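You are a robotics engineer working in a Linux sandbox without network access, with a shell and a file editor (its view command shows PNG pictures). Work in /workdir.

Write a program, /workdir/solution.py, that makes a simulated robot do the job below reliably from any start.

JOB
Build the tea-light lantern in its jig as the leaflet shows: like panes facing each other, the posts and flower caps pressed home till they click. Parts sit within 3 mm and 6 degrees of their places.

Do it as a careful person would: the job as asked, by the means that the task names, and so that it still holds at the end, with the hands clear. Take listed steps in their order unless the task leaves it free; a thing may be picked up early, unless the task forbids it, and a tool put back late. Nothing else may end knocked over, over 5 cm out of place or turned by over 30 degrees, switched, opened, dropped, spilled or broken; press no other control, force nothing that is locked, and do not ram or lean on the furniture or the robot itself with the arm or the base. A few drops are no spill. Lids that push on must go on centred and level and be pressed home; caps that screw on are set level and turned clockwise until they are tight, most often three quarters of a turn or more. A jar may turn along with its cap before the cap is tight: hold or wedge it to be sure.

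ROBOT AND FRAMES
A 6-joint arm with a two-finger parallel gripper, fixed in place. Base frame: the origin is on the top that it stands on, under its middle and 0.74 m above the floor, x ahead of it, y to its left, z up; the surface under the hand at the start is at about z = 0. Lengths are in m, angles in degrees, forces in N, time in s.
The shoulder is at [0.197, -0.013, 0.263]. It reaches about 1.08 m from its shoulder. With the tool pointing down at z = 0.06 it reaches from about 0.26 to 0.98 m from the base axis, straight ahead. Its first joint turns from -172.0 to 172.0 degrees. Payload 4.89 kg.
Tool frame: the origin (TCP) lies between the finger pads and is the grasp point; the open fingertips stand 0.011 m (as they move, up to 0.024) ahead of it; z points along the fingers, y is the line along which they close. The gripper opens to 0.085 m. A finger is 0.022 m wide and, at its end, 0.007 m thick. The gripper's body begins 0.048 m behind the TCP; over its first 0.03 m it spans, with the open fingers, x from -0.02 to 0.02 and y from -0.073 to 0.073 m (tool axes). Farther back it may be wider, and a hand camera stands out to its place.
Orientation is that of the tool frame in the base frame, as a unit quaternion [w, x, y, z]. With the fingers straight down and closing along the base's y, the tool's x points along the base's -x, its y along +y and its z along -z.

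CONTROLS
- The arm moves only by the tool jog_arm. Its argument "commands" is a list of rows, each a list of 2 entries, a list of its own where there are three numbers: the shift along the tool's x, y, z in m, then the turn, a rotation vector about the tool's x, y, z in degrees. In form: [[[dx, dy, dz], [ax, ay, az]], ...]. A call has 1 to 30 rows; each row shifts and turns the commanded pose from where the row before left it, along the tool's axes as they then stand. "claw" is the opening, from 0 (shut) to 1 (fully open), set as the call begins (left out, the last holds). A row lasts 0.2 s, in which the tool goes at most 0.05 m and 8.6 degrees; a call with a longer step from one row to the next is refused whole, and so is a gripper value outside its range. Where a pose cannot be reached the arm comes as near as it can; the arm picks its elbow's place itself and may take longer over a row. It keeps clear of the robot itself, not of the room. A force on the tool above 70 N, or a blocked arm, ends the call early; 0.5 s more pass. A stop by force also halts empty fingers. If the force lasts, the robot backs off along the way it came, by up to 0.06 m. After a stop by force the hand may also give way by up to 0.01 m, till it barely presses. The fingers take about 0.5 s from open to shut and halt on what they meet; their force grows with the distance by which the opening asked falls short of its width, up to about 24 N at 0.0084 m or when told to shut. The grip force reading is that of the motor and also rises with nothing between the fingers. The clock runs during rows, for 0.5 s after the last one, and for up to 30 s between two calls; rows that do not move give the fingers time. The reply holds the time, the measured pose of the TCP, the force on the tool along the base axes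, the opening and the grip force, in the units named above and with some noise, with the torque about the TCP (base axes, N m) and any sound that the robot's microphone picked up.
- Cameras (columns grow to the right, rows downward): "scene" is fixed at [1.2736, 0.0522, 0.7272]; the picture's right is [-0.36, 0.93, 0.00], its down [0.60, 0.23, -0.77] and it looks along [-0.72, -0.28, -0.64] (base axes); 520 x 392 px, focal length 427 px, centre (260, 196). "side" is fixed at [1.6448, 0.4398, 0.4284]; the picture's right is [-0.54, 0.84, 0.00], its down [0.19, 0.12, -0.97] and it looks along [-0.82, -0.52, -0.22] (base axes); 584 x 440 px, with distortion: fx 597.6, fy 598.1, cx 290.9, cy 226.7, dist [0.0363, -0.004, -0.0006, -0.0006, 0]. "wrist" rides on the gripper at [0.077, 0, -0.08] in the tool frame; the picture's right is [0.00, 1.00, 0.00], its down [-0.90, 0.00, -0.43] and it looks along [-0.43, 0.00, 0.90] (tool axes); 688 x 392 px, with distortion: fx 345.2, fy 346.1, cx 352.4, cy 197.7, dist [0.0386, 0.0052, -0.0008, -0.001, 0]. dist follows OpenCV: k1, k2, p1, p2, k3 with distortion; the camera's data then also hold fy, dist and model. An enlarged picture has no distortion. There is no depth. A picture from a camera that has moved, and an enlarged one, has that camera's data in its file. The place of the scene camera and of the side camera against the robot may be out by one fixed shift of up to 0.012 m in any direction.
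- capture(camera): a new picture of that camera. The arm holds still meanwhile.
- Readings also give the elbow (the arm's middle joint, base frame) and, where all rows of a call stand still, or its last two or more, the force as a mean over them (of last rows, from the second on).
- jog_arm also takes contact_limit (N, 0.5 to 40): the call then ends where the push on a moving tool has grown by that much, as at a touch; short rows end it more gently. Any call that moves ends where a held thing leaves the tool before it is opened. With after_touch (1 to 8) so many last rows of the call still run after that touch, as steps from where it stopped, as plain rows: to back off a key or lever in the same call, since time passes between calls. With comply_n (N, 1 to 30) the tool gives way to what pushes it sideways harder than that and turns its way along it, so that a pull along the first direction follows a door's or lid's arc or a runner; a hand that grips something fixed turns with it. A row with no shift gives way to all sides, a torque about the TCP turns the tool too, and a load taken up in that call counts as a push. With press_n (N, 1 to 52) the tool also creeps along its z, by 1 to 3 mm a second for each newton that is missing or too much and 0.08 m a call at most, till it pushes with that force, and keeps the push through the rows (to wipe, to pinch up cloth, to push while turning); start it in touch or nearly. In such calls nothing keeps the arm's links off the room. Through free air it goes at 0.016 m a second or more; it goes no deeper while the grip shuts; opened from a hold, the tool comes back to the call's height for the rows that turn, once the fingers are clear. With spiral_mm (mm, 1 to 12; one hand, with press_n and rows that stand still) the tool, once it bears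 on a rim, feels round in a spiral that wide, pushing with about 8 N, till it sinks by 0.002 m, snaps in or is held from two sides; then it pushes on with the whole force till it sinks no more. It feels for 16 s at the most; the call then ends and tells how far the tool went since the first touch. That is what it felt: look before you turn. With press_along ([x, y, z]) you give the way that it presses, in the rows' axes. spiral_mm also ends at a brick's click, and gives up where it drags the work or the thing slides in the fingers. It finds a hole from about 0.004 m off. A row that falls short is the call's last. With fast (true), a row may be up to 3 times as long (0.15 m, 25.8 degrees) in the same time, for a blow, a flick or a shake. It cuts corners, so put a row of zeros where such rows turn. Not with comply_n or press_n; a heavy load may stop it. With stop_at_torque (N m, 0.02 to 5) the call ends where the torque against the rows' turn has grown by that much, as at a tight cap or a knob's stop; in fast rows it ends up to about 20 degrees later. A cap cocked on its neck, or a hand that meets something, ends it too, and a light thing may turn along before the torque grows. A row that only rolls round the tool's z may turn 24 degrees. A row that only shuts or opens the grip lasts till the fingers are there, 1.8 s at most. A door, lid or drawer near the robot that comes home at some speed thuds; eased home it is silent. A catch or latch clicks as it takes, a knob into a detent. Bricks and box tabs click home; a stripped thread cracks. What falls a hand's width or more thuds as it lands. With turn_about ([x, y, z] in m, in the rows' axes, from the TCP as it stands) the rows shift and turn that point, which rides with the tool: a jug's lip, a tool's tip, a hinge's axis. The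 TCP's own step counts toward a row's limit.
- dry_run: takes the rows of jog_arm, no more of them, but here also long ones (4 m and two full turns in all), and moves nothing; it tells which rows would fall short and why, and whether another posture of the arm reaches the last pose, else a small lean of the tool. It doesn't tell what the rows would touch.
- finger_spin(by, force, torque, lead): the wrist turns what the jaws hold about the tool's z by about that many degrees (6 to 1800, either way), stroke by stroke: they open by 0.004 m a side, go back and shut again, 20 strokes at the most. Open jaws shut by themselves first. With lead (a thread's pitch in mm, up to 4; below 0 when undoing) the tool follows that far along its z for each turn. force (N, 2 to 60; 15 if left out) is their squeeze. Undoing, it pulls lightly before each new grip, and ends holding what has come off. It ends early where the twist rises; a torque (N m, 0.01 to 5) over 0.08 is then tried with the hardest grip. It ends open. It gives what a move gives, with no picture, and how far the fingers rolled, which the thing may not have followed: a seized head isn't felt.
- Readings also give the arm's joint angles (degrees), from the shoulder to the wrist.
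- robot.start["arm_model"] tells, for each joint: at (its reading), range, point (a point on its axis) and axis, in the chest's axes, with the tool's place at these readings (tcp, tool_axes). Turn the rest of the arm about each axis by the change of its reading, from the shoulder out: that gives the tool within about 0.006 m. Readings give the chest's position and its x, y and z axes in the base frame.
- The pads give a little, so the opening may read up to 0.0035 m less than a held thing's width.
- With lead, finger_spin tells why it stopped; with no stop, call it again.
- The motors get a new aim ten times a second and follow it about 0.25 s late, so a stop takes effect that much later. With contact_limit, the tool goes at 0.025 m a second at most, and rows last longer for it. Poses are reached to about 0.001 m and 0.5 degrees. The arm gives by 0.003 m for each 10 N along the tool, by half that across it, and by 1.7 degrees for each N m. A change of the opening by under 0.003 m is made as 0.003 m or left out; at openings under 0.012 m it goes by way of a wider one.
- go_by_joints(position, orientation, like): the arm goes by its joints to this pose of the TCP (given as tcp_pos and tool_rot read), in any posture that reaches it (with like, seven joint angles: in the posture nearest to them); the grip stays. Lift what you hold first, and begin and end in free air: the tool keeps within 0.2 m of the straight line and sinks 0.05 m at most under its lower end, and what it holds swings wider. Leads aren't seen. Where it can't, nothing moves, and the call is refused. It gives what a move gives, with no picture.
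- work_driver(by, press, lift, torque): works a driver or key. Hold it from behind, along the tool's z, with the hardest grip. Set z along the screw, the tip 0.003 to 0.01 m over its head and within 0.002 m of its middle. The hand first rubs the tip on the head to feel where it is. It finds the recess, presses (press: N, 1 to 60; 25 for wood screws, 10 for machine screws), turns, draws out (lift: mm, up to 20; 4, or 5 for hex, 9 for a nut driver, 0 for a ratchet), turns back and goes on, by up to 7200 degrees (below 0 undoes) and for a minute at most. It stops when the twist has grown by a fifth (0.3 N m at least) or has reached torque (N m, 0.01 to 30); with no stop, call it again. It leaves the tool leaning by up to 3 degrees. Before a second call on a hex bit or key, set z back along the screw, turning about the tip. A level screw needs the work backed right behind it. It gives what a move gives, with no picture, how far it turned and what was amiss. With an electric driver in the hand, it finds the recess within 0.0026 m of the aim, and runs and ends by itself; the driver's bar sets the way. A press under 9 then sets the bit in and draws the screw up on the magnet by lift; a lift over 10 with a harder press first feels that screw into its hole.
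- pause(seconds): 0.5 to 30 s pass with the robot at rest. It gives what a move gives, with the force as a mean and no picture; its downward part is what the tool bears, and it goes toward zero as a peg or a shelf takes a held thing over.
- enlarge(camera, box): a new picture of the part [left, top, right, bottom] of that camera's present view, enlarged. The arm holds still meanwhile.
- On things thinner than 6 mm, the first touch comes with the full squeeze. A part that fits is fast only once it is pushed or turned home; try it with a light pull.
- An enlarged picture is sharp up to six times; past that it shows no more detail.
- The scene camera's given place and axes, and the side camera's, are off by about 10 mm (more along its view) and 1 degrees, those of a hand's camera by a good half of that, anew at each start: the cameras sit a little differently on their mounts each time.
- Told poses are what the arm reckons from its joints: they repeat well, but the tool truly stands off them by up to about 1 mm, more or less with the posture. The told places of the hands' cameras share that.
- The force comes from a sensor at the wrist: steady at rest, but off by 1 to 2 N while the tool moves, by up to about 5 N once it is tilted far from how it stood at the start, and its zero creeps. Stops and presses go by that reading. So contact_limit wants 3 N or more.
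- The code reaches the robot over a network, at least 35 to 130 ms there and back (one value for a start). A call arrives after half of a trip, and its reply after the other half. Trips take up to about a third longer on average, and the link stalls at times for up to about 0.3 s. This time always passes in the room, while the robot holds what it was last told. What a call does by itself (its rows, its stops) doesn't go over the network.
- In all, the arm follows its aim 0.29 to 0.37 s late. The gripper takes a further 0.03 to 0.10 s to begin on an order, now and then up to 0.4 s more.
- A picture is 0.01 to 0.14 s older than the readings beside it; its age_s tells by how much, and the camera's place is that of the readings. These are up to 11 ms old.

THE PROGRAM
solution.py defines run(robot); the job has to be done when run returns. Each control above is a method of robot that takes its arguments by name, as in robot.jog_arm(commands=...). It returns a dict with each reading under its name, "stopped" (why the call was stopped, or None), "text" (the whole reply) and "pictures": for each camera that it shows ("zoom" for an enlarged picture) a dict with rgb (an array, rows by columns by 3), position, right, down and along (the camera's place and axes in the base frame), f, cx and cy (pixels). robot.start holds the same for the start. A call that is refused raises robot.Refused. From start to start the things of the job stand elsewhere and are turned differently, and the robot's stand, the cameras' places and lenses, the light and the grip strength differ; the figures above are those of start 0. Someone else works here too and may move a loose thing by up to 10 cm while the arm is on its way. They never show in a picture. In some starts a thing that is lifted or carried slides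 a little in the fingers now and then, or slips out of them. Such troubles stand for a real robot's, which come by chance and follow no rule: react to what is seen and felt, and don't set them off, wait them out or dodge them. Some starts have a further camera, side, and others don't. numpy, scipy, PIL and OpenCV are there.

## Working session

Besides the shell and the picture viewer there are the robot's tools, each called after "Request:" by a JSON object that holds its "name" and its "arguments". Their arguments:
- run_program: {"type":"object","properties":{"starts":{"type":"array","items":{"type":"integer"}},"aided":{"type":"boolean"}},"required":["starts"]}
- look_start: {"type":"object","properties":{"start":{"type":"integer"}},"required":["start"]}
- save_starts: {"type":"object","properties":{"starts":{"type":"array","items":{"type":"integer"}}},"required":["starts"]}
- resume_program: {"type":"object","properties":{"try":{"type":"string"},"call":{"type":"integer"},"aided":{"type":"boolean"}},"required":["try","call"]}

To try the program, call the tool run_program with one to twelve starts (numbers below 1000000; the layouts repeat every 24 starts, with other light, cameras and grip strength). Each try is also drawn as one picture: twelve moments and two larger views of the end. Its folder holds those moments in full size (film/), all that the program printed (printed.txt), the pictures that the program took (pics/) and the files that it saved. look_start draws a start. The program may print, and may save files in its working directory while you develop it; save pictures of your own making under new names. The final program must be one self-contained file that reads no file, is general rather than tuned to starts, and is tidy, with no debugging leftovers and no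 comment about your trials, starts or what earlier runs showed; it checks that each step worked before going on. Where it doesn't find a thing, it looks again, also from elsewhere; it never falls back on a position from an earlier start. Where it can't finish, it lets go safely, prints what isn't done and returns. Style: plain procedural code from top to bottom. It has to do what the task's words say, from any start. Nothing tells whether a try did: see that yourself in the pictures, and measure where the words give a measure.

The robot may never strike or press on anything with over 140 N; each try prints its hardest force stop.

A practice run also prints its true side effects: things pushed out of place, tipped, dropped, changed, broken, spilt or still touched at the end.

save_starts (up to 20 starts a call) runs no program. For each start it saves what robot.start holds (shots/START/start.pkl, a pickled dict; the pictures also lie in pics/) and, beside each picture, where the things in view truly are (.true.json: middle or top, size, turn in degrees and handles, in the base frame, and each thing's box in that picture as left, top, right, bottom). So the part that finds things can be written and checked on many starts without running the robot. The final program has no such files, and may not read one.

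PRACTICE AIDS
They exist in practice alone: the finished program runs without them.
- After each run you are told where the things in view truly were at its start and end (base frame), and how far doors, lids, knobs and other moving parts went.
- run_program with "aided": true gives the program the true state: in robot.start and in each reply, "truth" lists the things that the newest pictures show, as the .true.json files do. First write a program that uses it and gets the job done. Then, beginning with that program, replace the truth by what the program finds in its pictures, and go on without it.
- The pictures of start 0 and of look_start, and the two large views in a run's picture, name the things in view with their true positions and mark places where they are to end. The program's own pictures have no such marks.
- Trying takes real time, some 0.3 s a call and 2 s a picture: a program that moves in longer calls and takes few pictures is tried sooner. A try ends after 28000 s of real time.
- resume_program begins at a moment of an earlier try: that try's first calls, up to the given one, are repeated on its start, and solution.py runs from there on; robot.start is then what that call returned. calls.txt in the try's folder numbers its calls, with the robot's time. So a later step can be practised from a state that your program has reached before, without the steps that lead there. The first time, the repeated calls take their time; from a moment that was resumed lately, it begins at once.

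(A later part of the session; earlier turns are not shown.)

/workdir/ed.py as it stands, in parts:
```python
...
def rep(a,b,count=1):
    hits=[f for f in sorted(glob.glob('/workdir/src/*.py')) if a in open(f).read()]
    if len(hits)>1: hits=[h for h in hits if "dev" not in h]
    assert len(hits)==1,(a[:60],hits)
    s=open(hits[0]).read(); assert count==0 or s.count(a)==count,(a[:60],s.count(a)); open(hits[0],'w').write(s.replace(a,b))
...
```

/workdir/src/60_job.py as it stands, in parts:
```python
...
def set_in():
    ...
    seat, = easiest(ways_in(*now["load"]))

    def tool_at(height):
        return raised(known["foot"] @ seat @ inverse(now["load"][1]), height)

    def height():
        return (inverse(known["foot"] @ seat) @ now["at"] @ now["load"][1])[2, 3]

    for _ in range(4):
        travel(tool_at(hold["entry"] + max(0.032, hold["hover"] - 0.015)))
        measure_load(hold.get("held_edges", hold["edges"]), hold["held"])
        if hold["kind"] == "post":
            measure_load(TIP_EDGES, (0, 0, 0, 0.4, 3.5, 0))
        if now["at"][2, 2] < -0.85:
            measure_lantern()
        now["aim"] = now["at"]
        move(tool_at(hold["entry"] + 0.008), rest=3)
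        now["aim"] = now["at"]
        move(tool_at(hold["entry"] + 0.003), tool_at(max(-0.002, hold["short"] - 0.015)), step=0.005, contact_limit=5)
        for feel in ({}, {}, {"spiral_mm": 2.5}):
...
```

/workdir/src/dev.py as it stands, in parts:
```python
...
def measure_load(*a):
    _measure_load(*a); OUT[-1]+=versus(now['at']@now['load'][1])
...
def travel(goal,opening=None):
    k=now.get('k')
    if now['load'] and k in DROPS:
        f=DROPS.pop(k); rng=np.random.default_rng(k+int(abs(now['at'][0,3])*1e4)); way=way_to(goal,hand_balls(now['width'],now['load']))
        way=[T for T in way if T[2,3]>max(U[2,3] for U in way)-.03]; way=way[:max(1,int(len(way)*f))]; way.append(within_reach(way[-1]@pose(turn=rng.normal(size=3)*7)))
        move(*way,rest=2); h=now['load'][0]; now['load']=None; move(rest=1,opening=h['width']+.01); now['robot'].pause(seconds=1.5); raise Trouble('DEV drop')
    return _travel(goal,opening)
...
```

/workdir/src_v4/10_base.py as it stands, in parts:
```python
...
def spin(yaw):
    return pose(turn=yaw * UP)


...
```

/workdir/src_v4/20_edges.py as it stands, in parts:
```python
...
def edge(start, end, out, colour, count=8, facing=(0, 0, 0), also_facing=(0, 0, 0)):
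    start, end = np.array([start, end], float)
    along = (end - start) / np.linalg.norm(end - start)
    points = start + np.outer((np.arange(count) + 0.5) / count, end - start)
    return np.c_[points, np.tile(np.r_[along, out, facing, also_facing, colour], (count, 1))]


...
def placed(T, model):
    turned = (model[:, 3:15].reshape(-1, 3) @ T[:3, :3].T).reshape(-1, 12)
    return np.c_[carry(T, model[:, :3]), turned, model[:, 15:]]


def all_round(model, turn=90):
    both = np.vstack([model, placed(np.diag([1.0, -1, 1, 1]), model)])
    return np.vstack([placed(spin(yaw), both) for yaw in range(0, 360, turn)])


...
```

```bash
cd /workdir && cat src/25_search.py src/30_models.py
```

```text
# ---------------------------------------------------------------- finding things by their colours
# A colour is the mean and spread of log red/green, log blue/green and log brightness, each taken
# against the table's own. A look is a list of patches: the colours that some points may (or may not) show.

COLOURS = {"table": ((0.00, 0.00, 0.00), (0.10, 0.08, 0.35)), "dark": ((0.57, -0.22, -0.50), (0.10, 0.08, 0.28)),
           "wood": ((0.44, -0.29, 0.15), (0.07, 0.09, 0.25)), "post": ((0.58, -0.39, -0.15), (0.07, 0.09, 0.35)),
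           "brass": ((0.56, -1.00, -0.35), (0.11, 0.28, 0.55)), "pink": ((0.66, 0.09, 0.27), (0.13, 0.07, 0.30)),
           "orange": ((0.82, -0.70, -0.05), (0.12, 0.20, 0.35)), "blue": ((-0.10, 0.45, -0.25), (0.16, 0.17, 0.40)),
           "white": ((0.31, 0.00, 0.35), (0.06, 0.06, 0.25)), "red": ((1.20, 0.10, -0.20), (0.30, 0.14, 0.45)),
           "gleam": ((0.30, -0.46, 0.36), (0.05, 0.16, 0.20)), "robot": ((0.26, 0.01, -0.80), (0.06, 0.06, 0.40))}


def colour_maps(view):
    """For each colour, how surely each pixel shows it. The panes' colours are spread, as they show edge-on."""
    if "maps" not in view:
        red, green, blue = np.moveaxis(np.log(cv2.GaussianBlur(view["rgb"].astype(np.float32), (0, 0), 0.6) + 10), 2, 0)
        shade = np.stack([red - green, blue - green, (red + green + blue) / 3], -1)
        table = (shade[..., 0] < -0.12) & (np.abs(shade[..., 1]) < 0.18)
        if table.mean() > 0.02:
            now["table"] = np.median(shade[table], 0)
        shade -= now.get("table", (-0.3, 0.0, 4.9))
        odds = {name: (1 + np.sum(((shade - mean) / spread) ** 2, -1) / 6) ** -4.5
                for name, (mean, spread) in COLOURS.items()}
        total = sum(odds.values()) + 0.003
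        view["maps"] = {name: cv2.dilate(np.float32(odds[name] / total), np.ones((5, 5) if name in ("orange", "blue") else (1, 1)))
                        for name in odds}
    return view["maps"]


def likeness(view, look, poses):
    """How well a thing at each of these poses would match the view, from 0 to 1."""
    maps, camera = colour_maps(view), lens(view)
    score = np.ones(len(poses))
    for colours, points in look:
        alive = np.flatnonzero(score > 0.02)
        chance = np.minimum(1, sum(maps[name] for name in colours.split() if name != "not"))
        chance = np.pad(1 - chance if colours.startswith("not") else chance, 1, constant_values=0.2)
        pixels = np.rint(project(view, carry(poses[alive], points), camera))
        columns, rows = np.clip(pixels + 1, 0, np.array(chance.shape[::-1]) - 1).astype(int).T
        score[alive] *= chance[rows, columns].mean(0)
    return np.where(score > 0.02, score, 0) ** (1 / len(look))


def visible(view, look, T):
    """The share of a look that is in the picture and not behind the robot."""
    pixels = project(view, carry(T, np.vstack([points for _, points in look])))
    columns, rows = np.rint(pixels[in_picture(view, pixels)]).astype(int).T
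    return np.sum(colour_maps(view)["robot"][rows, columns] < 0.5) / len(pixels)


def search(view, look, period, near, radius, step=0.008):
    """The best match of a look on the table within a radius of a point: its pose and its likeness."""
    def scores(look, places):
        return likeness(view, look, pose(places * [1, 1, 0], places * UP))

    across = np.arange(-radius, radius + step / 2, step)
    spots = grid(across, across, [0])
    spots = spots[np.linalg.norm(spots, axis=1) <= radius] + [*near[:2], 0]
    spots = spots[scores([(look[0][0], look[0][1][:1])], spots) > 0.3]
    if not len(spots):
        return np.eye(4), 0.0
    places = copies(grid([0], [0], np.arange(0, period or 1, 10)), spots)
    rough = scores([(colours, points[::1 + len(points) // 12]) for colours, points in look], places)
    places = places[np.argsort(-rough)[:100]]
    for keep, shrink in ((12, 2), (4, 4), (2, 8), (1, 16)):
        places = places[np.argsort(-scores(look, places))[:keep]]
        moves = grid([-1, 0, 1], [-1, 0, 1], [-1, 0, 1] if period else [0]) * [step, step, 10] / shrink
        places = copies(np.vstack([moves, 2 * moves]), places)
    fine = scores(look, places)
    x, y, yaw = places[fine >= fine.max() - 0.002].mean(0)
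    return pose((x, y, 0), yaw * UP), fine.max()


def likeness_in_all(views, look, poses):
    return np.prod([0.1 + 0.9 * likeness(view, look, poses) for view in views], 0) ** (1 / len(views))


def search_in_space(views, look, attitudes, near, vacant):
    """The best few poses of a look in several views: at vacant places round a point, and leaning away
    from one of these attitudes by up to 60 degrees."""
    def scores(poses):
        upright = np.max(poses[:, 2, :3] @ attitudes[:, 2, :3].T, 1) > 0.5
        return likeness_in_all(views, look, poses) * upright * vacant(poses[:, :3, 3])

    colours, points = look[0]
    across, dice, count = np.arange(-0.18, 0.18, 0.005), np.random.default_rng(0), 15000
    spots = grid(near[0] + across, near[1] + across, np.arange(0.002, 0.16, 0.005))
    weights = likeness_in_all(views, [(colours, np.zeros((1, 3)))], pose(spots)) ** 6 / (spots[:, 2] + 0.02)
    spots = dice.choice(spots, 3 * count, p=weights / weights.sum())
    poses = (pose(spots[np.argsort(~vacant(spots))[:count]], dice.normal(0, 8, (count, 3)))
             @ pose(turn=dice.uniform(0, 360, (count, 1)) * UP) @ dice.choice(attitudes, count) @ pose(-dice.choice(points, count)))
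    poses = poses[np.argsort(-scores(poses))[:80]]
    for spread in np.geomspace(0.4, 0.02, 20):
        moves = dice.normal(size=(30, 6)) * ([1000 * np.abs(points).max()] * 3 + [40] * 3) * np.linspace(0, spread, 30)[:, None]
        tries = poses[:, None] @ change(moves)
        poses = tries[np.arange(len(poses)), scores(tries.reshape(-1, 4, 4)).reshape(len(poses), -1).argmax(1)]
    best = []
    for T in poses[np.argsort(-scores(poses))]:
        if all(gap(T, other) > 0.01 for other in best):
            best.append(T)
    return best[:6]


def ring(radius, z, count=16):
    return circle(z * UP, radius, ANY, count)[:, :3]


def disc(radius, z):
    return np.vstack([z * UP, ring(radius / 2, z, 7), ring(radius, z)])


def outline(half_x, half_y, z):
    return oblong(z * UP, half_x, half_y, ANY, 11, part=1.0)[:, :3]


# ---------------------------------------------------------------- the parts
# A part's frame lies in the middle of its underside, a post's at its shoulder. The frames of the
# foot, the stands and the leaflet lie on the table, the leaflet's under its lower edge.

FOOT_TOP, PITCH, POST_HEIGHT, PEG_TIP = 0.027, 0.048, 0.098, 0.107
CORNERS = PITCH * np.array([[1, 1, 0], [-1, 1, 0], [-1, -1, 0], [1, -1, 0]])
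SHEET, FACE = pose(turn=(63.2, 0, 0)), pose((0, 0, 0.048), (90, 0, 0))

RING_EDGES = np.vstack([circle(0.0312 * UP, 0.0229, -YELLOW), circle(0.0312 * UP, 0.0271, YELLOW)])
SOCKET_EDGES = oblong(FOOT_TOP * UP, 0.0061, 0.0061, -BRIGHT, 5)
CUP_EDGES = np.vstack([circle(0.011 * UP, 0.0225, YELLOW, 48), circle(0.011 * UP, 0.0207, -BRIGHT, 32)])
LIGHT_EDGES = circle(0.016 * UP, 0.0183, PINK, 48)
CAP_EDGES = circle(0.0065 * UP, 0.01255, (0, -0.5, 1), 40)
RIB_EDGES = all_round(np.vstack([edge((0.009, 0.0045, POST_HEIGHT), (0.009, 0.0085, POST_HEIGHT), (1, 0, 0), ANY, 3, UP),
                                 edge((0.004, 0.0045, POST_HEIGHT), (0.004, 0.0085, POST_HEIGHT), (-1, 0, 0), BRIGHT, 4, UP)]))
POST_EDGES = np.vstack([RIB_EDGES, all_round(np.vstack([
    edge((0.009, 0.009, 0.003), (0.009, 0.009, 0.09), (0, 1, 0), ANY, 8, (1, 0, 0)),
    edge((0.009, 0.0022, 0.003), (0.009, 0.0022, 0.088), (0, -1, 0), BRIGHT, 6, (1, 0, 0)),
    edge((0.009, 0.0022, 0.094), (0.009, 0.004, POST_HEIGHT), (0, -1, 0), BRIGHT, 4, (1, 0, 0)),
    edge((0.009, 0.0066, 0), (0.009, 0.0082, 0), -UP, ANY, 8, (1, 0, 0))]))])
TENON_EDGES = all_round(np.vstack([edge((0.006, 0.006, -0.011), (0.006, 0.006, -0.002), (0, 1, 0), ANY, 5, (1, 0, 0)),
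                                   edge((0.006, 0, -0.012), (0.006, 0.005, -0.012), -UP, ANY, 5, (1, 0, 0))]))
TIP_EDGES = all_round(np.vstack([edge((0.0045, 0, 0), (0.0045, 0.0016, 0), -UP, BRIGHT, 4, (1, 0, 0)),
                                 edge((0.0058, 0, 0), (0.0058, 0.0016, 0), -UP, -BRIGHT, 3, (1, 0, 0)),
                                 edge((0.009, 0.003, 0), (0.009, 0.0082, 0), -UP, ANY, 8, (1, 0, 0)),
                                 edge((0.006, 0, -0.0111), (0.006, 0.0015, -0.0111), -UP, ANY, 3, (1, 0, 0)),
                                 edge((0.009, 0.009, 0.001), (0.009, 0.009, 0.008), (0, 1, 0), ANY, 6, (1, 0, 0)),
                                 edge((0.009, 0.0021, 0.002), (0.009, 0.0021, 0.008), (0, -1, 0), BRIGHT, 6, (1, 0, 0))]))
ROOF_EDGES = np.vstack([oblong(0.012 * UP, 0.066, 0.066, ANY, 10, SIDE_HIDDEN), oblong(0 * UP, 0.066, 0.066, ANY, 10, SIDE_SEEN),
                        oblong(0.012 * UP, 0.036, 0.036, ANY, 10, SIDE_SEEN), oblong(0 * UP, 0.036, 0.036, ANY, 10, SIDE_HIDDEN)]
                       + [circle(corner + 0.0195 * UP, 0.0128, BRIGHT, 20) for corner in CORNERS])

# size: half length, half width, bottom and top.  turn: after how many degrees it fits again.
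# width: between the pads.  sides: where along its y it may be held.  low: the fingertips' height on it.
# inset: how far up the pads its middle lies.  hover, lift: what clears it, and what clears its neighbours.
# entry: how high over its seat it begins to go in.  short: how far over its seat it may be let go.
# play: how far off its seat it may look at the end.  press: the height of its top, if it has to click.
# waiting, held, seated: how far it may be off in each state, along (mm) and about its own axes.
PARTS = {
    "cup": dict(edges=CUP_EDGES, size=(0.0225, 0.0225, 0, 0.011), turn=15, width=0.045, sides=[0], low=0.003, inset=0.005,
                hover=0.033, lift=0.04, entry=0.0042, short=0.003, play=0.0025, press=None,
                waiting=(8, 8, 0, 0, 0, 0), held=(2, 1, 6, 5, 15, 0), seated=(8, 8, 0, 0, 0, 0)),
    "tea light": dict(edges=LIGHT_EDGES, size=(0.019, 0.019, 0, 0.016), turn=15, width=0.038, sides=[0], low=0.005, inset=0.005,
                      hover=0.036, lift=0.04, entry=0.009, short=0.007, play=0.0028, press=None,
                      waiting=(8, 8, 0, 0, 0, 0), held=(2, 1, 6, 5, 15, 0), seated=(8, 8, 0, 0, 0, 0)),
    "post": dict(edges=POST_EDGES, size=(0.009, 0.009, -0.012, PEG_TIP), turn=90, width=0.018, sides=[0], low=0.061, inset=0.02,
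                 hover=0.071, lift=0.13, entry=0.012, short=0.004, play=0.002, press=PEG_TIP,
                 waiting=(6, 6, 0, 0, 0, 5), held=(0.5, 0.9, 45, 0.4, 7, 1), seated=(8, 8, 0, 0, 0, 0)),
    "pane": dict(size=(0.0425, 0.0015, 0, 0.096), turn=180, width=0.003, sides=[0], low=0.06, inset=0.02,
                 hover=0.061, lift=0.11, entry=PEG_TIP, short=0.012, play=0.002, press=None,
                 waiting=(6, 6, 0, 2.5, 0, 5), held=(0.5, 0.5, 25, 0.3, 3.5, 0.5), seated=(0, 8, 0, 0, 0, 1.5)),
    "roof frame": dict(edges=ROOF_EDGES, size=(0.066, 0.066, 0, 0.012), turn=90, width=0.03, sides=[-0.051, 0.051], low=0.002,
                       inset=0.005, hover=0.035, lift=0.04, entry=0.009, short=0.004, play=0.0018, press=None,
                       waiting=(6, 6, 0, 0, 0, 4), held=(2, 1, 6, 5, 3, 0.5), seated=(8, 8, 0, 0, 0, 0)),
    "cap": dict(edges=CAP_EDGES, size=(0.016, 0.016, 0, 0.006), turn=15, width=0.031, sides=[0], low=-0.005, inset=0.005,
                hover=0.036, lift=0.03, entry=0.005, short=0.008, play=0.002, press=0.006,
                waiting=(6, 6, 0, 0, 0, 0), held=(0.3, 0.5, 8, 15, 5, 0), seated=(8, 8, 0, 0, 0, 0))}

# The jig's plate, its fences and the foot in it, as boxes.
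JIG = [(0.093, 0.093, 0, 0.009), (0.081, 0.045, 0, 0.021), (0.045, 0.081, 0, 0.021), (0.067, 0.067, 0, FOOT_TOP)]

# The stands' half length, half width and height, and the places of the parts in them.
STANDS = {"post": (0.11, 0.03, 0.020), "pane": (0.115, 0.052, 0.026), "cap": (0.105, 0.03, 0.016)}
SLOTS = {"post": grid(0.055 * np.arange(-1.5, 2), [0], [0.020]), "pane": grid([-0.0575, 0.0575], [-0.0285, 0.0285], [0.006]),
         "cap": grid(0.052 * np.arange(-1.5, 2), [0], [0.023])}

# The jig is screwed to a table in a corner. From the jig, facing the leaflet: the wall behind, the
# wall to the right, and the strip at the back where odds and ends stand, as boxes.
SURROUNDINGS = [((0, 1.45, 0), (3, 1, -1, 3)), ((1.78, 0, 0), (1, 3, -1, 3)), ((0, 0.4, 0), (0.8, 0.07, 0, 0.2))]


def pane_edges(colour):
    """The edges of a pane seen end on: in its stand, in the fingers, and between the posts."""
    top = all_round(edge((0, 0.0015, 0.096), (0.04, 0.0015, 0.096), (0, 1, 0), colour, 7), 180)
    sides = all_round(edge((0.0425, 0.0015, 0.025), (0.0425, 0.0015, 0.094), (0, 1, 0), colour, 8, (1, 0, 0)), 180)
    *end, bottom = (edge((-0.0425, -0.0006, z), (-0.0425, 0.0006, z), (-1, 0, 0), shade, 10, (facing, 0, 0))
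                    for z, shade, facing in ((0.096, ANY, -1), (0.096, colour, 1), (0, colour, -1)))
    return dict(edges=np.vstack([top, sides, *end, placed(spin(180), np.vstack(end))]),
                held_edges=np.vstack([top, sides, *end, bottom]), seated_edges=top,
                outline=box_outline(0.048 * UP, (0.0425, 0.0015, 0.048), colour))


def step(kind, seat, **details):
    return dict(PARTS[kind], kind=kind, seat=seat, **details)


# The leaflet's steps, with each part's seat in the foot's frame.
STEPS = ([step("cup", pose(FOOT_TOP * UP)), step("tea light", pose((FOOT_TOP + 0.002) * UP))]
         + [step("post", pose(corner + FOOT_TOP * UP)) for corner in CORNERS]
         + [step("pane", spin(yaw) @ pose((0, PITCH, FOOT_TOP)), colour=name, **pane_edges(colour))
            for name, colour, yaws in (("orange", ORANGE, (0, 180)), ("blue", BLUE, (90, 270))) for yaw in yaws]
         + [step("roof frame", pose((FOOT_TOP + POST_HEIGHT) * UP))]
         + [step("cap", pose(corner + (FOOT_TOP + POST_HEIGHT + 0.016) * UP)) for corner in CORNERS])


def middle_of(part):
    return np.mean(part["size"][2:]) * UP


def look_of(name):
    """The look of a thing or of its stand, and after how many degrees it looks the same again."""
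    if name == "foot":
        return [("dark", np.vstack([disc(0.014, FOOT_TOP), outline(0.035, 0.035, FOOT_TOP)])),
                ("dark", outline(0.062, 0.062, FOOT_TOP)), ("wood", outline(0.087, 0.087, 0.009)),
                ("table", outline(0.106, 0.106, 0.004))], 90
    if name == "leaflet":
        return [("white", carry(SHEET, grid([0, -0.2, -0.1, 0.1, 0.2], [0.004, 0.01], [0]))),
                ("white", carry(SHEET, grid(np.linspace(-0.2, 0.2, 9), np.linspace(0.01, 0.29, 7), [0]))),
                ("white", carry(SHEET, grid([-0.204, 0.204], np.linspace(0.01, 0.29, 9), [0]))),
                ("table wood", grid(np.linspace(-0.2, 0.2, 11), [-0.012], [0])),
                ("table", grid([-0.225, 0.225], [0, 0.02], [0]))], 360
    if name == "cup":
        return [("brass gleam", disc(0.019, 0.008)), ("table wood", ring(0.029, 0.006))], 0
    if name == "tea light":
        return [("pink", disc(0.0155, 0.016)), ("table wood", ring(0.028, 0.010))], 0
    if name == "roof frame":
        return [("table", np.vstack([0.012 * UP, outline(0.027, 0.027, 0.008)])), ("dark", outline(0.04, 0.04, 0.012)),
                ("dark", outline(0.063, 0.063, 0.012)), ("wood post", copies(disc(0.009, 0.021), CORNERS)),
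                ("table", outline(0.075, 0.075, 0.006))], 90
    half_x, half_y, top = STANDS[name]
    colours, points = {"post": ("post dark", grid([-0.005, 0.005], [-0.005, 0.005], [0.035, 0.065, 0.09])),
                       "pane": ("orange blue", grid([-0.038, 0.038], [0], [0.03, 0.05, 0.07, 0.09])),
                       "cap": ("white red pink", disc(0.009, 0.006))}[name]
    return [("wood " + colours, np.vstack([top * UP, outline(half_x - 0.012, half_y - 0.012, top)])),
            (colours, copies(points, waiting[name])), ("wood orange blue", outline(half_x - 0.004, half_y - 0.004, top)),
            ("table orange blue", outline(half_x + 0.010, half_y + 0.010, top / 2))], 360


def lies_of(part):
    """The ways that a part may lie after a fall: its attitudes, its look, its edges and their spans,
    and the turns about its y that leave it looking much the same."""
    kind, upright = part["kind"], [(0, 0, 0)]
    if kind == "cup":
        return [(upright, [("brass gleam", disc(0.019, 0.006)), ("brass gleam", ring(0.02, 0.011)),
                           ("not brass gleam", ring(0.026, 0.009))], CUP_EDGES, (4, 4, 4, 12, 12, 0), [0])]
    if kind == "tea light":
        return [(upright, [("pink", disc(0.016, 0.016)), ("not pink", ring(0.021, 0.016))], LIGHT_EDGES, (4, 4, 4, 12, 12, 0), [0])]
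    if kind == "roof frame":
        return [(upright, look_of(kind)[0][1:4] + [("not dark", outline(0.027, 0.027, 0.008)), ("not dark", outline(0.073, 0.073, 0.006))],
                 ROOF_EDGES, (4, 4, 5, 5, 5, 4), [0])]
    if kind == "cap":
        return [(upright, [("white red pink", disc(0.0105, 0.0065)), ("red pink", disc(0.004, 0.0065)),
                           ("not white red pink", ring(0.0145, 0.004))], CAP_EDGES, (3, 3, 3, 20, 20, 0), [0]),
                ([(180, 0, 0)], [("brass gleam", disc(0.01, 0.004)), ("brass gleam orange", ring(0.0135, 0.001)),
                                 ("not brass gleam orange", ring(0.018, 0.001))], circle(0 * UP, 0.0153, YELLOW, 40), (3, 3, 3, 20, 20, 0), [0])]
    if kind == "post":
        along = grid([0], [0], np.linspace(0.003, 0.095, 8))
        dull, lit = ([(inside + " dark", grid([0], [0], np.linspace(-0.009, 0.103, 15))),
                      (inside, copies(grid([-0.0065, 0.0065], [-0.0065, 0.0065], [0]), along)),
                      (outside, copies(ring(0.017, 0, 4), along)), (outside, grid([0], [0], [-0.017, 0.112]))]
                     for inside, outside in (("post", "not post"), ("post wood", "not post wood dark")))
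        return [(attitudes, look, np.vstack([POST_EDGES, TENON_EDGES]), (3, 3, 6, 4, 4, 30), turns) for attitudes, look, turns
                in ((upright, dull, [0, 0]), ([(0, 90, 0)], dull, [0, 180, 180]), ([(0, 90, 0)], lit, [0, 180, 180]))]
    colour = part["colour"]
    return [(upright + [(0, 90, 0), (90, 0, 0)], [(colour, carry(FACE, outline(0.039, 0.0445, 0))),
                                                  ("not " + colour, carry(FACE, outline(0.048, 0.0535, 0))),
                                                  ("not " + colour, carry(FACE, ring(0.023, 0)))],
             part["outline"], (5, 5, 5, 6, 6, 6), [0, 90, 90])]


def edges_of(name):
    """The edges of a loose thing or of its stand."""
    if name not in STANDS:
        return PARTS[name]["edges"]
    half_x, half_y, top = STANDS[name]
    return np.vstack([oblong(top * UP, half_x, half_y, WARM, 12, SIDE_HIDDEN), oblong(0 * UP, half_x, half_y, WARM, 12, SIDE_SEEN)])


def lantern_edges():
    """The edges that show the foot's pose at the present stage."""
    kinds = [part["kind"] for part in built]
    if "roof frame" in kinds:
        return placed(built[kinds.index("roof frame")]["seat"], ROOF_EDGES)
    return np.vstack([RING_EDGES] + [placed(pose(corner + FOOT_TOP * UP), RIB_EDGES) if k < kinds.count("post")
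                                     else placed(pose(corner), SOCKET_EDGES) for k, corner in enumerate(CORNERS)])
```

```bash
cd /workdir && cat src/40_plan.py src/50_look.py
```

```text
# ---------------------------------------------------------------- choosing poses and ways

def posture(T):
    """For a tool pose: the first and last joints, the stretch from shoulder to wrist, and the arm's links as balls."""
    wrist = T[:3, 3] - TOOL_LENGTH * T[:3, 2]
    x, y, _ = wrist - AXIS
    swing = np.arctan2(y, x) - np.arcsin(min(1.0, SIDE_OFFSET / np.hypot(x, y)))
    out, left = np.array([np.cos(swing), np.sin(swing), 0]), np.array([-np.sin(swing), np.cos(swing), 0])
    link = np.cross(T[:3, 2], left)
    link /= np.linalg.norm(link)
    knuckle = wrist - WRIST_LINK * link
    ahead, above = (knuckle - AXIS) @ out, knuckle[2] - SHOULDER_Z
    stretch = np.hypot(ahead, above) * np.sign(ahead)
    roll = np.arctan2(np.cross(link, -T[:3, 0]) @ T[:3, 2], -link @ T[:3, 0])
    bend = np.arccos(np.clip((stretch ** 2 + UPPER_ARM ** 2 - FOREARM ** 2) / (2 * stretch * UPPER_ARM), -1, 1))
    rise = np.arctan2(above, ahead) + bend
    elbow = AXIS + SHOULDER_Z * UP + UPPER_ARM * (np.cos(rise) * out + np.sin(rise) * UP)
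    links = np.vstack([wrist, knuckle, np.linspace(knuckle - SIDE_OFFSET * left, elbow, 9), elbow + 0.15 * left])
    return np.degrees(swing), np.degrees(roll), stretch, np.c_[links, [0.06] * 11 + [0.08]]


def hand_balls(opening, load=None):
    """Fingers, gripper, camera and any load (a part and its pose) as balls in the tool frame: x, y, z, radius."""
    finger = [(0.007, 0.0035, 0.004, 0.004), (0.007, 0.004, 0.012, 0.004), (0.005, 0.006, 0.021, 0.006),
              (0.005, 0.007, 0.032, 0.007), (0.004, 0.016, 0.052, 0.015)]
    balls = [(x * sx, (opening / 2 + y) * sy, fingertip(opening) - back, radius)
             for x, y, back, radius in finger for sx in (-1, 1) for sy in (-1, 1)]
    balls += [(0, (0.04 + opening / 6) * sy, -0.06, 0.022) for sy in (-1, 1)]
    balls += [(0, 0, -back, 0.042) for back in (0.09, 0.13, 0.17)] + [(0.078, 0, -0.093, 0.03)]
    if load:
        half_x, half_y, bottom, top = load[0]["size"]
        corners = carry(load[1], grid(np.linspace(-half_x, half_x, 5), np.linspace(-half_y, half_y, 5), [bottom, top]))
        balls += np.c_[corners, np.zeros(len(corners))].tolist()
    return np.array(balls)


def parts_in_place():
    """The kinds and poses of the parts that are built in or waiting."""
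    return ([(part["kind"], known["foot"] @ part["seat"]) for part in built]
            + [(kind, known[kind] @ pose(slot)) for kind in PARTS if kind in known for slot in waiting[kind]])


def obstacles(but=None):
    """What stands on the table as boxes (inverse poses, half sizes), leaving out a part at this pose."""
    boxes = [(np.eye(4), (3, 3, -1, 0))] + [(pose(middle), size) for middle, size in BODY]
    if "foot" in known and "leaflet" in known:
        table = max((known["foot"] @ spin(yaw) for yaw in range(0, 360, 90)), key=lambda T: (inverse(T) @ known["leaflet"])[1, 3])
        boxes += [(table @ pose(middle), size) for middle, size in SURROUNDINGS]
    for name, T in known.items():
        if name == "foot":
            boxes += [(T, size) for size in JIG]
        elif name == "leaflet":
            boxes += [(T @ SHEET @ pose((0, 0.15, 0)), (0.225, 0.16, -0.02, 0.008)), (T @ pose((0, 0.14, 0)), (0.22, 0.06, 0, 0.14))]
        elif name in STANDS:
            boxes.append((T, (*STANDS[name][:2], 0, STANDS[name][2])))
    boxes += [(T, PARTS[kind]["size"]) for kind, T in parts_in_place() if but is None or gap(T, but) > 0.001]
    return (np.array([inverse(T @ pose((low + high) / 2 * UP)) for T, (_, _, low, high) in boxes]),
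            np.array([(x, y, (high - low) / 2) for _, (x, y, low, high) in boxes]))


def distances(points, boxes):
    """How far each point (columns) lies outside each box (rows)."""
    frames, halves = boxes
    outside = np.abs(carry(frames, points)) - halves[:, None]
    return np.linalg.norm(np.maximum(outside, 0), axis=2) + np.minimum(outside.max(2), 0)


def room(T, balls, boxes):
    """The distance from each box to the hand and the arm at a tool pose."""
    balls = np.vstack([np.c_[carry(T, balls[:, :3]), balls[:, 3]], posture(T)[3]])
    return (distances(balls[:, :3], boxes) - balls[:, 3]).min(1)


def strain(T):
    """What a tool pose costs for being near the arm's limits; infinite if it is out of reach."""
    swing, roll, stretch, _ = posture(T)
    ahead = (T[:3, 3] - AXIS) @ spin(swing)[:3, 0]
    if not (0.17 < stretch < 0.808 and ahead > 0.16 and abs(roll) < 172 and abs(swing) < 125 and T[2, 2] < -0.4):
        return np.inf
    return max(0, stretch - 0.77, 0.22 - stretch) * 50 + max(0, abs(roll) - 150) / 40


def cost(T, balls, boxes):
    """What a tool pose costs for strain, for crowding, and for the wrist's turn from where it is now."""
    total = strain(T)
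    if total < np.inf:
        distances = room(T, balls, boxes)
        total += np.inf if distances.min() < 0.0005 else 4 * np.sum(np.maximum(0, 1 - distances / 0.02) ** 2)
    return total + abs(posture(T)[1] - posture(now["aim"])[1]) / 400


def cost_from_above(T, balls, boxes):
    """The cost of a tool pose that is reached from above."""
    total = cost(raised(T, 0.002), balls, boxes)
    if total < np.inf and min(room(within_reach(raised(T, height)), balls, boxes).min() for height in (0.05, 0.15)) < 0.002:
        return np.inf
    return total


def easiest(choices):
    """The choice (cost, ...) that costs least, without its cost."""
    best = min(choices, key=lambda choice: choice[0], default=[np.inf])
    if best[0] == np.inf:
        raise Trouble("the hand has no room or reach for it")
    return best[1:]


def within_reach(T):
    """The pose, drawn in or pushed out until the arm reaches it."""
    out = (T[:3, 3] - AXIS) * [1, 1, 0]
    for _ in range(20):
        stretch = posture(T)[2]
        if 0.17 < stretch < 0.808:
            break
        T = shifted(T, out / np.linalg.norm(out) * (0.01 if stretch < 0.5 else -0.01))
    return T


def arc(A, B, bulge):
    """A way round the base that keeps the last joint inside its range, and swings out by the bulge."""
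    def terms(T):
        x, y, z = T[:3, 3] - AXIS
        heading = np.degrees(np.arctan2(-T[0, 1], T[1, 1]))
        swing, roll, _, _ = posture(T)
        rest = turn_of(inverse(hand((0, 0, 0), heading)) @ T)
        return np.array([np.arctan2(y, x), np.hypot(x, y), z, swing - roll + wrap(heading - swing + roll), *rest])

    def between(k):
        bearing, radius, z, heading, *rest = a + (b - a) * k
        radius += bulge * np.sin(np.pi * k)
        return hand(AXIS + [radius * np.cos(bearing), radius * np.sin(bearing), z], heading) @ pose(turn=rest)

    a, b = terms(A), terms(B)
    length = np.linalg.norm((b - a)[:3] * [max(a[1], b[1]), 1, 1]) + 2 * bulge
    count = int(max(1, np.ceil(length / 0.04), np.ceil(np.linalg.norm((b - a)[3:]) / 8)))
    return [within_reach(between(k)) for k in np.arange(1, count + 1) / count]


def way_to(goal, balls):
    """The lowest way to a pose that keeps well clear of everything, or else the least crowded one, if any.
    Longer ways pass above all the parts."""
    ends, boxes, crowded = (now["aim"], goal), obstacles(), []
    at_ends = [room(T, balls, boxes) for T in ends]
    far = np.hypot(*(goal - ends[0])[:2, 3]) > 0.12
    for height, bulge in grid(np.arange(0.17 if far else 0.05, 0.5, 0.04), [0, 0.08]):
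        A, B = (within_reach(raised(T, max(0, height - (carry(T, balls[:, :3])[:, 2] - balls[:, 3]).min()))) for T in ends)
        way = line(ends[0], A) + arc(A, B, bulge) + line(B, goal)
        way = [T for before, T in zip([ends[0]] + way, way) if not np.allclose(before, T, atol=1e-5)]
        free = np.array([room(T, balls, boxes) for T in way + [goal]])
        wish = [np.minimum(*(there + 0.2 * gap(T, end) for end, there in zip(ends, at_ends))) for T in way + [goal]]
        lack = (np.minimum(wish, 0.025) - free).max()
        if lack < 0.003:
            return way
        if np.all(free > np.minimum(0.005, np.minimum(*at_ends)) - 0.003):
            crowded.append((lack, way))
    return easiest(crowded)[0] if crowded else None


def travel(goal, opening=None):
    """Go to a pose through free air and come to rest there."""
    way = way_to(goal, hand_balls(max(now["width"], opening or 0), now["load"]))
    if way is None:
        raise Trouble("the arm has no free way")
    if move(*way, rest=4, opening=opening) or gap(goal, now["at"]) > 0.012:
        raise Trouble("the arm did not get where it was sent")


# ---------------------------------------------------------------- looking for things

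def wanted():
    return ["leaflet"] + [kind for kind in PARTS if len(waiting[kind])]


def guess(name):
    """Take a thing's rough place from a new picture of the scene camera."""
    if "scene" not in now:
        now["scene"] = view_of(now["robot"].capture(camera="scene")["pictures"]["scene"])
    region = ((0.45, 0), 0.9) if name == "foot" else (known["foot"][:2, 3], 0.32 if name == "leaflet" else 0.64)
    T, score = search(now["scene"], *look_of(name), *region)
    if score > 0.5:
        known[name] = T
    return score > 0.5


def viewpoint(target, distance, heading, tilt=0.0):
    T = hand((0, 0, 0), heading, tilt)
    return shifted(T, target - carry(T, LENS_AT + distance * LENS_AXES[:, 2]))


def go_and_look(target, distance, earlier=()):
    """Point the wrist camera down at a point, from well beside the places of any earlier views. Tells if it could."""
    def likeness_to_earlier(T):
        return sum(max(0, 1 - gap(T @ pose(LENS_AT), lens(view)) / (0.55 * distance)) for view in earlier)

    balls, boxes = hand_balls(FULL_OPENING), obstacles()
    poses = [(viewpoint(target, distance, heading, tilt), tilt) for heading in range(0, 360, 20) for tilt in (-20, -10, 0, 15, 30, 45)]
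    costs = [cost(T, balls, boxes) + abs(tilt + 10) / 40 + 8 * likeness_to_earlier(T) for T, tilt in poses]
    for k in np.argsort(costs)[:4]:
        if costs[k] < np.inf and way_to(poses[k][0], balls) is not None:
            travel(poses[k][0], FULL_OPENING)
            now.pop("scene", None)
            return True
    return False


def look_at(name, target, distance):
    """Look down on a point for a thing, and note the other things that show well. Tells if it was found."""
    if not go_and_look(target, distance):
        return False
    view = snap()
    for other in dict.fromkeys([name] + wanted()):
        look, period = look_of(other)
        if other != name and other in known and visible(view, look, known[other]) < 0.9:
            continue
        T, score = search(view, look, period, *((known[other][:2, 3], 0.14) if other in known else (target, 0.5)))
        if score > (0.6 if other == name else 0.68) and visible(view, look, T) > (0.75 if other == name else 0.9):
            known[other], seen_in[other] = T, view
            if other in PARTS:
                known[other] = fit([view], edges_of(other), T, (10, 10, 0, 0, 0, 6 * bool(period)))[0]
    return seen_in.get(name) is view


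def locate(name):
    """Find a thing with the wrist camera: where it is believed to be, else where the scene camera
    shows it, else from places all over the table."""
    distance, centre = (0.55, (0, 0.06, 0.12)) if name == "leaflet" else (0.38, (0, 0, 0.03))
    for _ in range(2):
        if name in known or guess(name):
            if look_at(name, carry(known[name], centre), distance):
                return
            del known[name]
    for radius, bearing in grid([0.5, 0.8], [0, -35, -70, 35]):
        if look_at(name, radius * spin(bearing)[:3, 0], 0.5) and look_at(name, carry(known[name], centre), distance):
            return
        known.pop(name, None)
    raise Trouble(f"the {name} was not found")


def calibrate():
    """Find the foot's exact pose, and how the wrist camera sits on its mount, from views all round."""
    foot, views = known["foot"], []
    out = np.degrees(np.arctan2(foot[1, 3], foot[0, 3]))
    for heading, aside, distance in ((90, 0, 0.28), (90, 0, 0.17), (0, -0.1, 0.27), (0, 0.1, 0.27), (0, 0, 0.17), (-90, 0, 0.17), (-90, 0, 0.28)):
        T = viewpoint(carry(foot, FOOT_TOP * UP) + aside * spin(out)[:3, 1], distance, out + heading)
        if cost(T, hand_balls(FULL_OPENING), obstacles()) < 3:
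            travel(T)
            views.append(snap(carry(foot, CORNERS + FOOT_TOP * UP), 0.025))
    foot, share, mount = fit(views, lantern_edges(), foot, (35, 35, 0, 0, 0, 5) + (20, 20, 20, 5, 5, 5))
    if share < 0.55:
        raise Trouble("the foot could not be measured")
    known["foot"], now["mount"] = foot, mount


def survey():
    """Find everything, so that the hand can keep clear of it."""
    off_the_mast = pose(AXIS) @ spin(max(0, -95 - posture(now["at"])[0])) @ pose(-AXIS) @ now["at"]
    move(*arc(now["at"], raised(off_the_mast, max(0, 0.34 - now["at"][2, 3])), 0))
    if guess("foot"):
        for name in wanted():
            guess(name)
    locate("foot")
    calibrate()
    seen_in.clear()
    for name in wanted():
        if name not in seen_in:
            locate(name)


def best_stray(part, views, near, hints):
    """How well, from 0 to 1, a part that has got away shows near a point or at some likely poses, and its pose."""
    def vacant(points):
        return (distances(points, boxes).min(0) > -0.003) & np.all(np.linalg.norm(points[:, None] - others, axis=2) > 0.015, 1)

    boxes, middle, found = obstacles(), middle_of(part), [(0.0, np.eye(4))]
    others = np.reshape([carry(T, middle) for kind, T in parts_in_place() if kind == part["kind"]], (-1, 3))
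    for attitudes, look, edges, spans, turns in lies_of(part):
        look, edges = [(colours, points - middle) for colours, points in look], placed(pose(-middle), edges)
        attitudes = pose(turn=np.array(attitudes))
        likely = [T @ pose(middle) for T in hints if (T[2, 2] > 0.7) == (attitudes[0, 2, 2] > 0.7) or len(attitudes) > 1]
        for T in search_in_space(views, look, attitudes, near, vacant) + likely:
            for turn in turns:
                T, share, _ = fit(views, edges, T @ pose(turn=(0, turn, 0)), spans)
                if vacant(T[None, :3, 3])[0]:
                    found.append((share * likeness_in_all(views, look, T[None])[0], T @ pose(-middle)))
    return max(found, key=lambda entry: entry[0])


def right_way_up(part, views, T):
    """A pane's outline is the same upside down, but its picture is not."""
    def shade(z):
        points = carry(T @ FACE, grid(np.linspace(-0.012, 0.012, 9), z + np.linspace(-0.004, 0.004, 3), [0]))
        return np.mean([cv2.remap(view["rgb"], np.float32(project(view, points)[None]), None, cv2.INTER_LINEAR)[0]
                        @ part["outline"][0, 15:] for view in views])

    if part["kind"] == "pane" and T[2, 2] < 0.7 and shade(0.008) + shade(0.016) < shade(-0.008) + shade(-0.016):
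        return T @ pose(2 * middle_of(part), (0, 180, 0))
    return T


def find_stray(part):
    """Search for a part that has got away: back along its trail, then all over the table. What shows
    from afar is measured from close by."""
    source, lost = now["trail"][0], now["trail"][-1]
    spots = list(np.linspace(lost, source, 1 + int(np.linalg.norm((lost - source)[:2]) / 0.2 + 0.6)) * [1, 1, 0])
    for spot in sorted(known["foot"][:3, 3] + grid(*[np.arange(-0.6, 0.7, 0.2)] * 2, [0]), key=lambda spot: np.linalg.norm(spot - lost)):
        if np.linalg.norm(spot - spots, axis=1).min() > 0.12 and distances([spot + 0.21 * UP], obstacles()).min() > 0.05:
            spots.append(spot)
    corners = grid([-1, 1], [-1, 1], [0]) * (0.015 + max(part["size"][0], part["size"][3] / 2))
    for near in spots[:20]:
        near, hints = near + 0.02 * UP, [now["source"], known["foot"] @ part["seat"]]
        for distance, needed in ((0.38, 0.2), (0.25, 0.36)):
            views = []
            while len(views) < 3 and go_and_look(near, distance, views):
                views.append(snap(near + corners if distance < 0.3 else None))
            score, T = best_stray(part, views, near, hints) if views else (0.0, None)
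            if score < needed:
                break
            near, hints = carry(T, middle_of(part)), hints + [T]
        else:
            return right_way_up(part, views, T)
    raise Trouble("it was not found again")
```

```bash
cd /workdir && cat src/dev.py mk.sh t41.py ed.py
```

```text
# ================= dev only
import pickle, time as _time, traceback
LOG=[]; _T0=_time.process_time()
def ps(T): return f"{(T[:3,3]*1000).round(1).tolist()} {turn_of(T).round(1).tolist()}"
_read=read
def read(reply):
    now['reply']=reply
    if reply.get('heard') or (reply['stopped'] and 'changed by' not in reply['stopped']): say('  !',reply.get('heard'),(reply['stopped'] or '')[:60],reply['tcp_pos'])
    if 'left the tool' in str(reply['stopped']) or reply.get('heard') not in (None,'snap'):
        now['robot'].pause(seconds=1); say('  DROP from',(now['source'][:3,3]*1000).round().tolist() if 'source' in now else '')
        for cam in ('wrist','scene'):
            r=now['robot'].capture(camera=cam); LOG.append(dict(tag='drop '+cam,c=view_of(r['pictures'][cam],now['at'] if cam=='wrist' else None),mount=now['mount'],at=now['at'],load=now['load'],known=dict(known),waiting=dict(waiting),built=list(built),truth=r.get('truth'),t=reply['time_s']))
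            say('   ',[(t['centre'],t['tilt']) for t in r.get('truth') or [] if now['kind'].split()[0] in t['name']])
    k=[k for k in reply if 'reach' in k]
    if k: say('  !',k)
    return _read(reply)
def say(*a): LOG.append(dict(tag='say',text=' '.join(map(str,a)))); OUT.append(f"{now.get('reply',{}).get('time_s',0):5.0f} "+' '.join(map(str,a)))
OUT=[]
import sys as _sys
def caller(k=2):
    f=_sys._getframe(k); o=[]
    while f and len(o)<2:
        if f.f_code.co_name not in('measure','snap','<genexpr>','<lambda>'): o.append(f.f_code.co_name)
        f=f.f_back
    return o[0]
_snap=snap
def snap(around=None,margin=.008):
    v=_snap(around,margin); LOG.append(dict(tag=caller()+' '+now.get('kind',''),step=now.get('k'),c=dict(v),mount=now['mount'],at=now['at'],load=now['load'],known=dict(known),waiting=dict(waiting),built=list(built),truth=now['reply'].get('truth'),t=now['reply']['time_s'])); return v
_measure=measure
def measure(model,T,free,*a,**k):
    F,s,*rest=_measure(model,T,free,*a,**k); LOG[-1].update(model=model,T=T,free=free,found=F,share=s); n=sum('c' in e for e in LOG)-1; tr=''
    if caller()=='approach' and LOG[-1]['truth']: tr=versus(F)
    say(f'  #{n}',caller(),ps(inverse(T)@F),f'{s:.2f}',tr); return (F,s,*rest)
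def nearest(T):
    sz=PARTS[now['kind']]['size']; c=(sz[2]+sz[3])/2*UP if now['kind']!='roof frame' else .0105*UP
    L=[t for t in now['reply'].get('truth') or [] if now['kind'].split()[0] in t['name'] and 'stand' not in t['name'] and 'rack' not in t['name']]
    return (min(L,key=lambda t:np.linalg.norm(t['centre']-carry(T,c))) if L else None),c
def versus(T):
    t,c=nearest(T)
    return f"| true-est {((carry(inverse(T),t['centre'])-c)*1000).round(1).tolist()} t{t['tilt']}" if t else ''
_measure_load=measure_load
def measure_load(*a):
    _measure_load(*a); OUT[-1]+=versus(now['at']@now['load'][1])
_search=search
def search(view,look,period,near,radius,**k):
    T,s=_search(view,look,period,near,radius,**k); fl=_sys._getframe(1).f_locals; name=fl.get('other',fl.get('name')); now.setdefault('sr',[]).append(f"{name[:4]} {s:.2f}"+(f" d{gap(T,known[name])*1000:.0f}" if name in known else '')); return T,s
_look_at=look_at
def look_at(*a,**k):
    if now.get('sr'): say('  guess',', '.join(now.pop('sr')))
    v=_look_at(*a,**k); say(f"  #{sum('c' in e for e in LOG)-1} look",', '.join(now.pop('sr',[]))); return v
_move=move
def move(*p,**k):
    r=_move(*p,**k)
    if ('contact_limit' in k or 'press_n' in k) and caller()!='take' or r:
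        h=''
        if now['load'] and 'seat' in now: d=inverse(known['foot']@now['seat'])@now['at']@now['load'][1]; h=(d[:3,3]*1000).round(1).tolist()
        say('  ',caller(),'spiral' if 'spiral_mm' in k else k.get('press_n','touch'),r,h,round(now['at'][2,3]*1000,1),now['reply']['ft_force'])
    return r
_choose=choose_hold
def choose_hold(*a):
    h,T=_choose(*a); G=T@h['grip']; p=posture(G)
    if caller()!='is_seated': say('  NOTE grip' if caller()=='retrieve' else '  grip',(T[:2,3]*1000).round(),'tilt',h['tilt'],'low',h['low'],'roll',round(p[1]),'stretch',round(p[2],3),'room',(np.sort(room(G,hand_balls(opening_for(h)),obstacles(but=T)))[:3]*1000).round())
    return h,T
_best=best_stray
def best_stray(part,views,near,hints):
    s,T=_best(part,views,near,hints); say(f"  NOTE #{sum('c' in e for e in LOG)-1} stray {len(views)} views",(near[:2]*1000).round().tolist(),f'{s:.2f}',(carry(T,middle_of(part))*1000).round().tolist(),'t',round(np.degrees(np.arccos(np.clip(T[2,2],-1,1)))),versus(T))
    [e for e in LOG if 'c' in e][-1].update(stray=T,near=near,hints=hints,nviews=len(views),k=len(built))
    for v in views: v.pop('maps',None)
    return s,T
DROPS={}; ONLY=None
_travel=travel
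def travel(goal,opening=None):
    k=now.get('k')
    if now['load'] and k in DROPS:
        f=DROPS.pop(k); rng=np.random.default_rng(k+int(abs(now['at'][0,3])*1e4)); way=way_to(goal,hand_balls(now['width'],now['load']))
        way=[T for T in way if T[2,3]>max(U[2,3] for U in way)-.03]; way=way[:max(1,int(len(way)*f))]; way.append(within_reach(way[-1]@pose(turn=rng.normal(size=3)*7)))
        move(*way,rest=2); h=now['load'][0]; now['load']=None; move(rest=1,opening=h['width']+.01); now['robot'].pause(seconds=1.5); raise Trouble('DEV drop')
    return _travel(goal,opening)
_install=install
def install(part):
    now['k']=[p is part for p in STEPS].index(True)
    if ONLY and now['k'] not in ONLY: return
    now['kind']=part['kind']; now['seat']=part['seat']; say(part['kind'],part.get('colour','')); return _install(part)
_calibrate=calibrate
def calibrate():
    _calibrate(); say('calibrated',ps(known['foot']),ps(now['mount']))
_print=print
def print(*a): say('>>',*a); _print(*a)
_run=run
def run(robot):
    try: _run(robot)
    except Exception: _print(traceback.format_exc()[-900:]); say(traceback.format_exc())
    finally:
        pickle.dump([e for e in LOG if 'c' in e],open('log.pkl','wb')); open('out.txt','w').write('\n'.join(OUT)+f'\ncpu {_time.process_time()-_T0:.0f}\n')
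cd /workdir; cat src/[0-9]*.py src/dev.py > solution.py; echo "$1" >> solution.py; python3 -m py_compile solution.py
from off import *
import os
if not os.path.exists('panes.pkl'):
    C=[]
    for d in sorted(glob.glob('runs/03[356]_start*')):
        L=pickle.load(open(d+'/log.pkl','rb')); seen=set()
        for i,e in enumerate(L):
            if e['tag']=='measure_load pane' and e['load'][0]['width']<.01 and e['load'][0]['low']>.056:
                e['c'].pop('maps',None); e['first']=e['step'] not in seen; seen.add(e['step']); C.append((d[5:8]+'s'+d[14:]+f':{i}',e))
    pickle.dump(C,open('panes.pkl','wb'))
C=pickle.load(open('panes.pkl','rb'))
def model(colour,zb=.025,xt=.04,ns=8,nt=7,ne=10,nb=10):
    top=all_round(edge((0,.0015,.096),(.04,.0015,.096),(0,1,0),colour,nt),180); top=top[top[:,0]<xt]
    sides=all_round(edge((.0425,.0015,zb),(.0425,.0015,.094),(0,1,0),colour,ns,(1,0,0)),180); sides=sides[sides[:,0]<0]
    ends=[edge((-.0425,-.0006,z),(-.0425,.0006,z),(-1,0,0),sh,n,(f,0,0)) for z,sh,f,n in ((.096,ANY,-1,ne),(.096,colour,1,ne),(0,colour,-1,nb))]
    return np.vstack([top,sides]+ends)
def trial(name,mk,spans,only_first=True):
    E=[];bad=[]
    for n,e in C:
        if only_first and not e['first']: continue
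        v=use(e); hold,held=e['load']; pivot=pose(carry(inverse(held),(fingertip(hold["width"])-hold["inset"])*UP))
        G,sh,_=fit([v],placed(inverse(pivot),mk(hold['colour'])),e['T'],spans); T=G@inverse(pivot)
        t=min((t for t in e['truth'] if 'pane' in t['name']),key=lambda t:np.linalg.norm(t['centre']-carry(T,.048*UP)))
        d=(carry(inverse(T),t['centre'])-.048*UP)*1000; r=turn_of(inverse(e['T'])@G)[1]; E.append([*d,r,sh])
        if abs(d[2])>3 or abs(r)>.8: bad.append(f"{n} t{hold['tilt']:.0f} z{d[2]:.0f} r{r:.1f} s{sh:.2f}")
    E=np.array(E); print(name,len(E),'median|e|',np.median(abs(E),0).round(2),'mean',np.median(E,0).round(2),bad)
if __name__=='__main__':
    col={'orange':ORANGE,'blue':BLUE}; col2={'orange':ORANGE,'blue':np.array([-.45,.05,.9])}
    trial('old',lambda c:model(col[c]),(.5,.5,25,.3,3.5,.5))
    trial('z40',lambda c:model(col[c]),(.5,.5,40,.3,3.5,.5))
    trial('z40 low',lambda c:model(col[c],.002,0,12),(.5,.5,40,.3,3.5,.5))
    trial('z40 low c2',lambda c:model(col2[c],.002,0,12),(.5,.5,40,.3,3.5,.5))
    trial('p.5 low',lambda c:model(col[c],.002,0,12),(.5,.5,40,.3,.5,.5))
    trial('p.5 low c2',lambda c:model(col2[c],.002,0,12),(.5,.5,40,.3,.5,.5))
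import glob
def rep(a,b,count=1):
    hits=[f for f in sorted(glob.glob('/workdir/src/*.py')) if a in open(f).read()]
    if len(hits)>1: hits=[h for h in hits if "dev" not in h]
    assert len(hits)==1,(a[:60],hits)
    s=open(hits[0]).read(); assert count==0 or s.count(a)==count,(a[:60],s.count(a)); open(hits[0],'w').write(s.replace(a,b))
def redef(name,new):
    import re
    for f in sorted(glob.glob('/workdir/src/[0-9]*.py')):
        s=open(f).read(); m=re.search(r'^def '+name+r'\(.*?(?=^\S|\Z)',s,re.S|re.M)
        if m:
            tail=m.group(0)[len(m.group(0).rstrip('\n')):]
            open(f,'w').write(s[:m.start()]+(new.strip('\n')+tail if new.strip() else '')+s[m.end():]); return
    raise KeyError(name)
```

```bash
cd /workdir && cp -r src src_v5 && cat > p1.py <<'EOF'
from ed import *
rep("""    sides = all_round(edge((0.0425, 0.0015, 0.025), (0.0425, 0.0015, 0.094), (0, 1, 0), colour, 8, (1, 0, 0)), 180)
""","""    sides, whole_sides = (all_round(edge((0.0425, 0.0015, z), (0.0425, 0.0015, 0.094), (0, 1, 0), colour, count, (1, 0, 0)), 180)
                          for z, count in ((0.025, 8), (0.002, 12)))
""")
rep("""    return dict(edges=np.vstack([top, sides, *end, placed(spin(180), np.vstack(end))]),
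                held_edges=np.vstack([top, sides, *end, bottom]), seated_edges=top,
""","""    held = np.vstack([top, whole_sides, *end, bottom])
    return dict(edges=np.vstack([top, sides, *end, placed(spin(180), np.vstack(end))]),
                held_edges=held[held[:, 0] < 0], seated_edges=top,
""")
rep("held=(0.5, 0.5, 25, 0.3, 3.5, 0.5)","held=(0.5, 0.5, 40, 0.3, 0.5, 0.5)")
rep("""    for _ in range(4):
        travel(tool_at(hold["entry"] + max(0.032, hold["hover"] - 0.015)))
        measure_load(hold.get("held_edges", hold["edges"]), hold["held"])
""","""    for swing in (0, 3.5, 3.5, 3.5):
        travel(tool_at(hold["entry"] + max(0.032, hold["hover"] - 0.015)))
        measure_load(hold.get("held_edges", hold["edges"]), np.maximum(hold["held"], (0, 0, 0, 0, swing, 0)))
""")
EOF
python3 p1.py && bash mk.sh && echo ok
```

```text
ok
```

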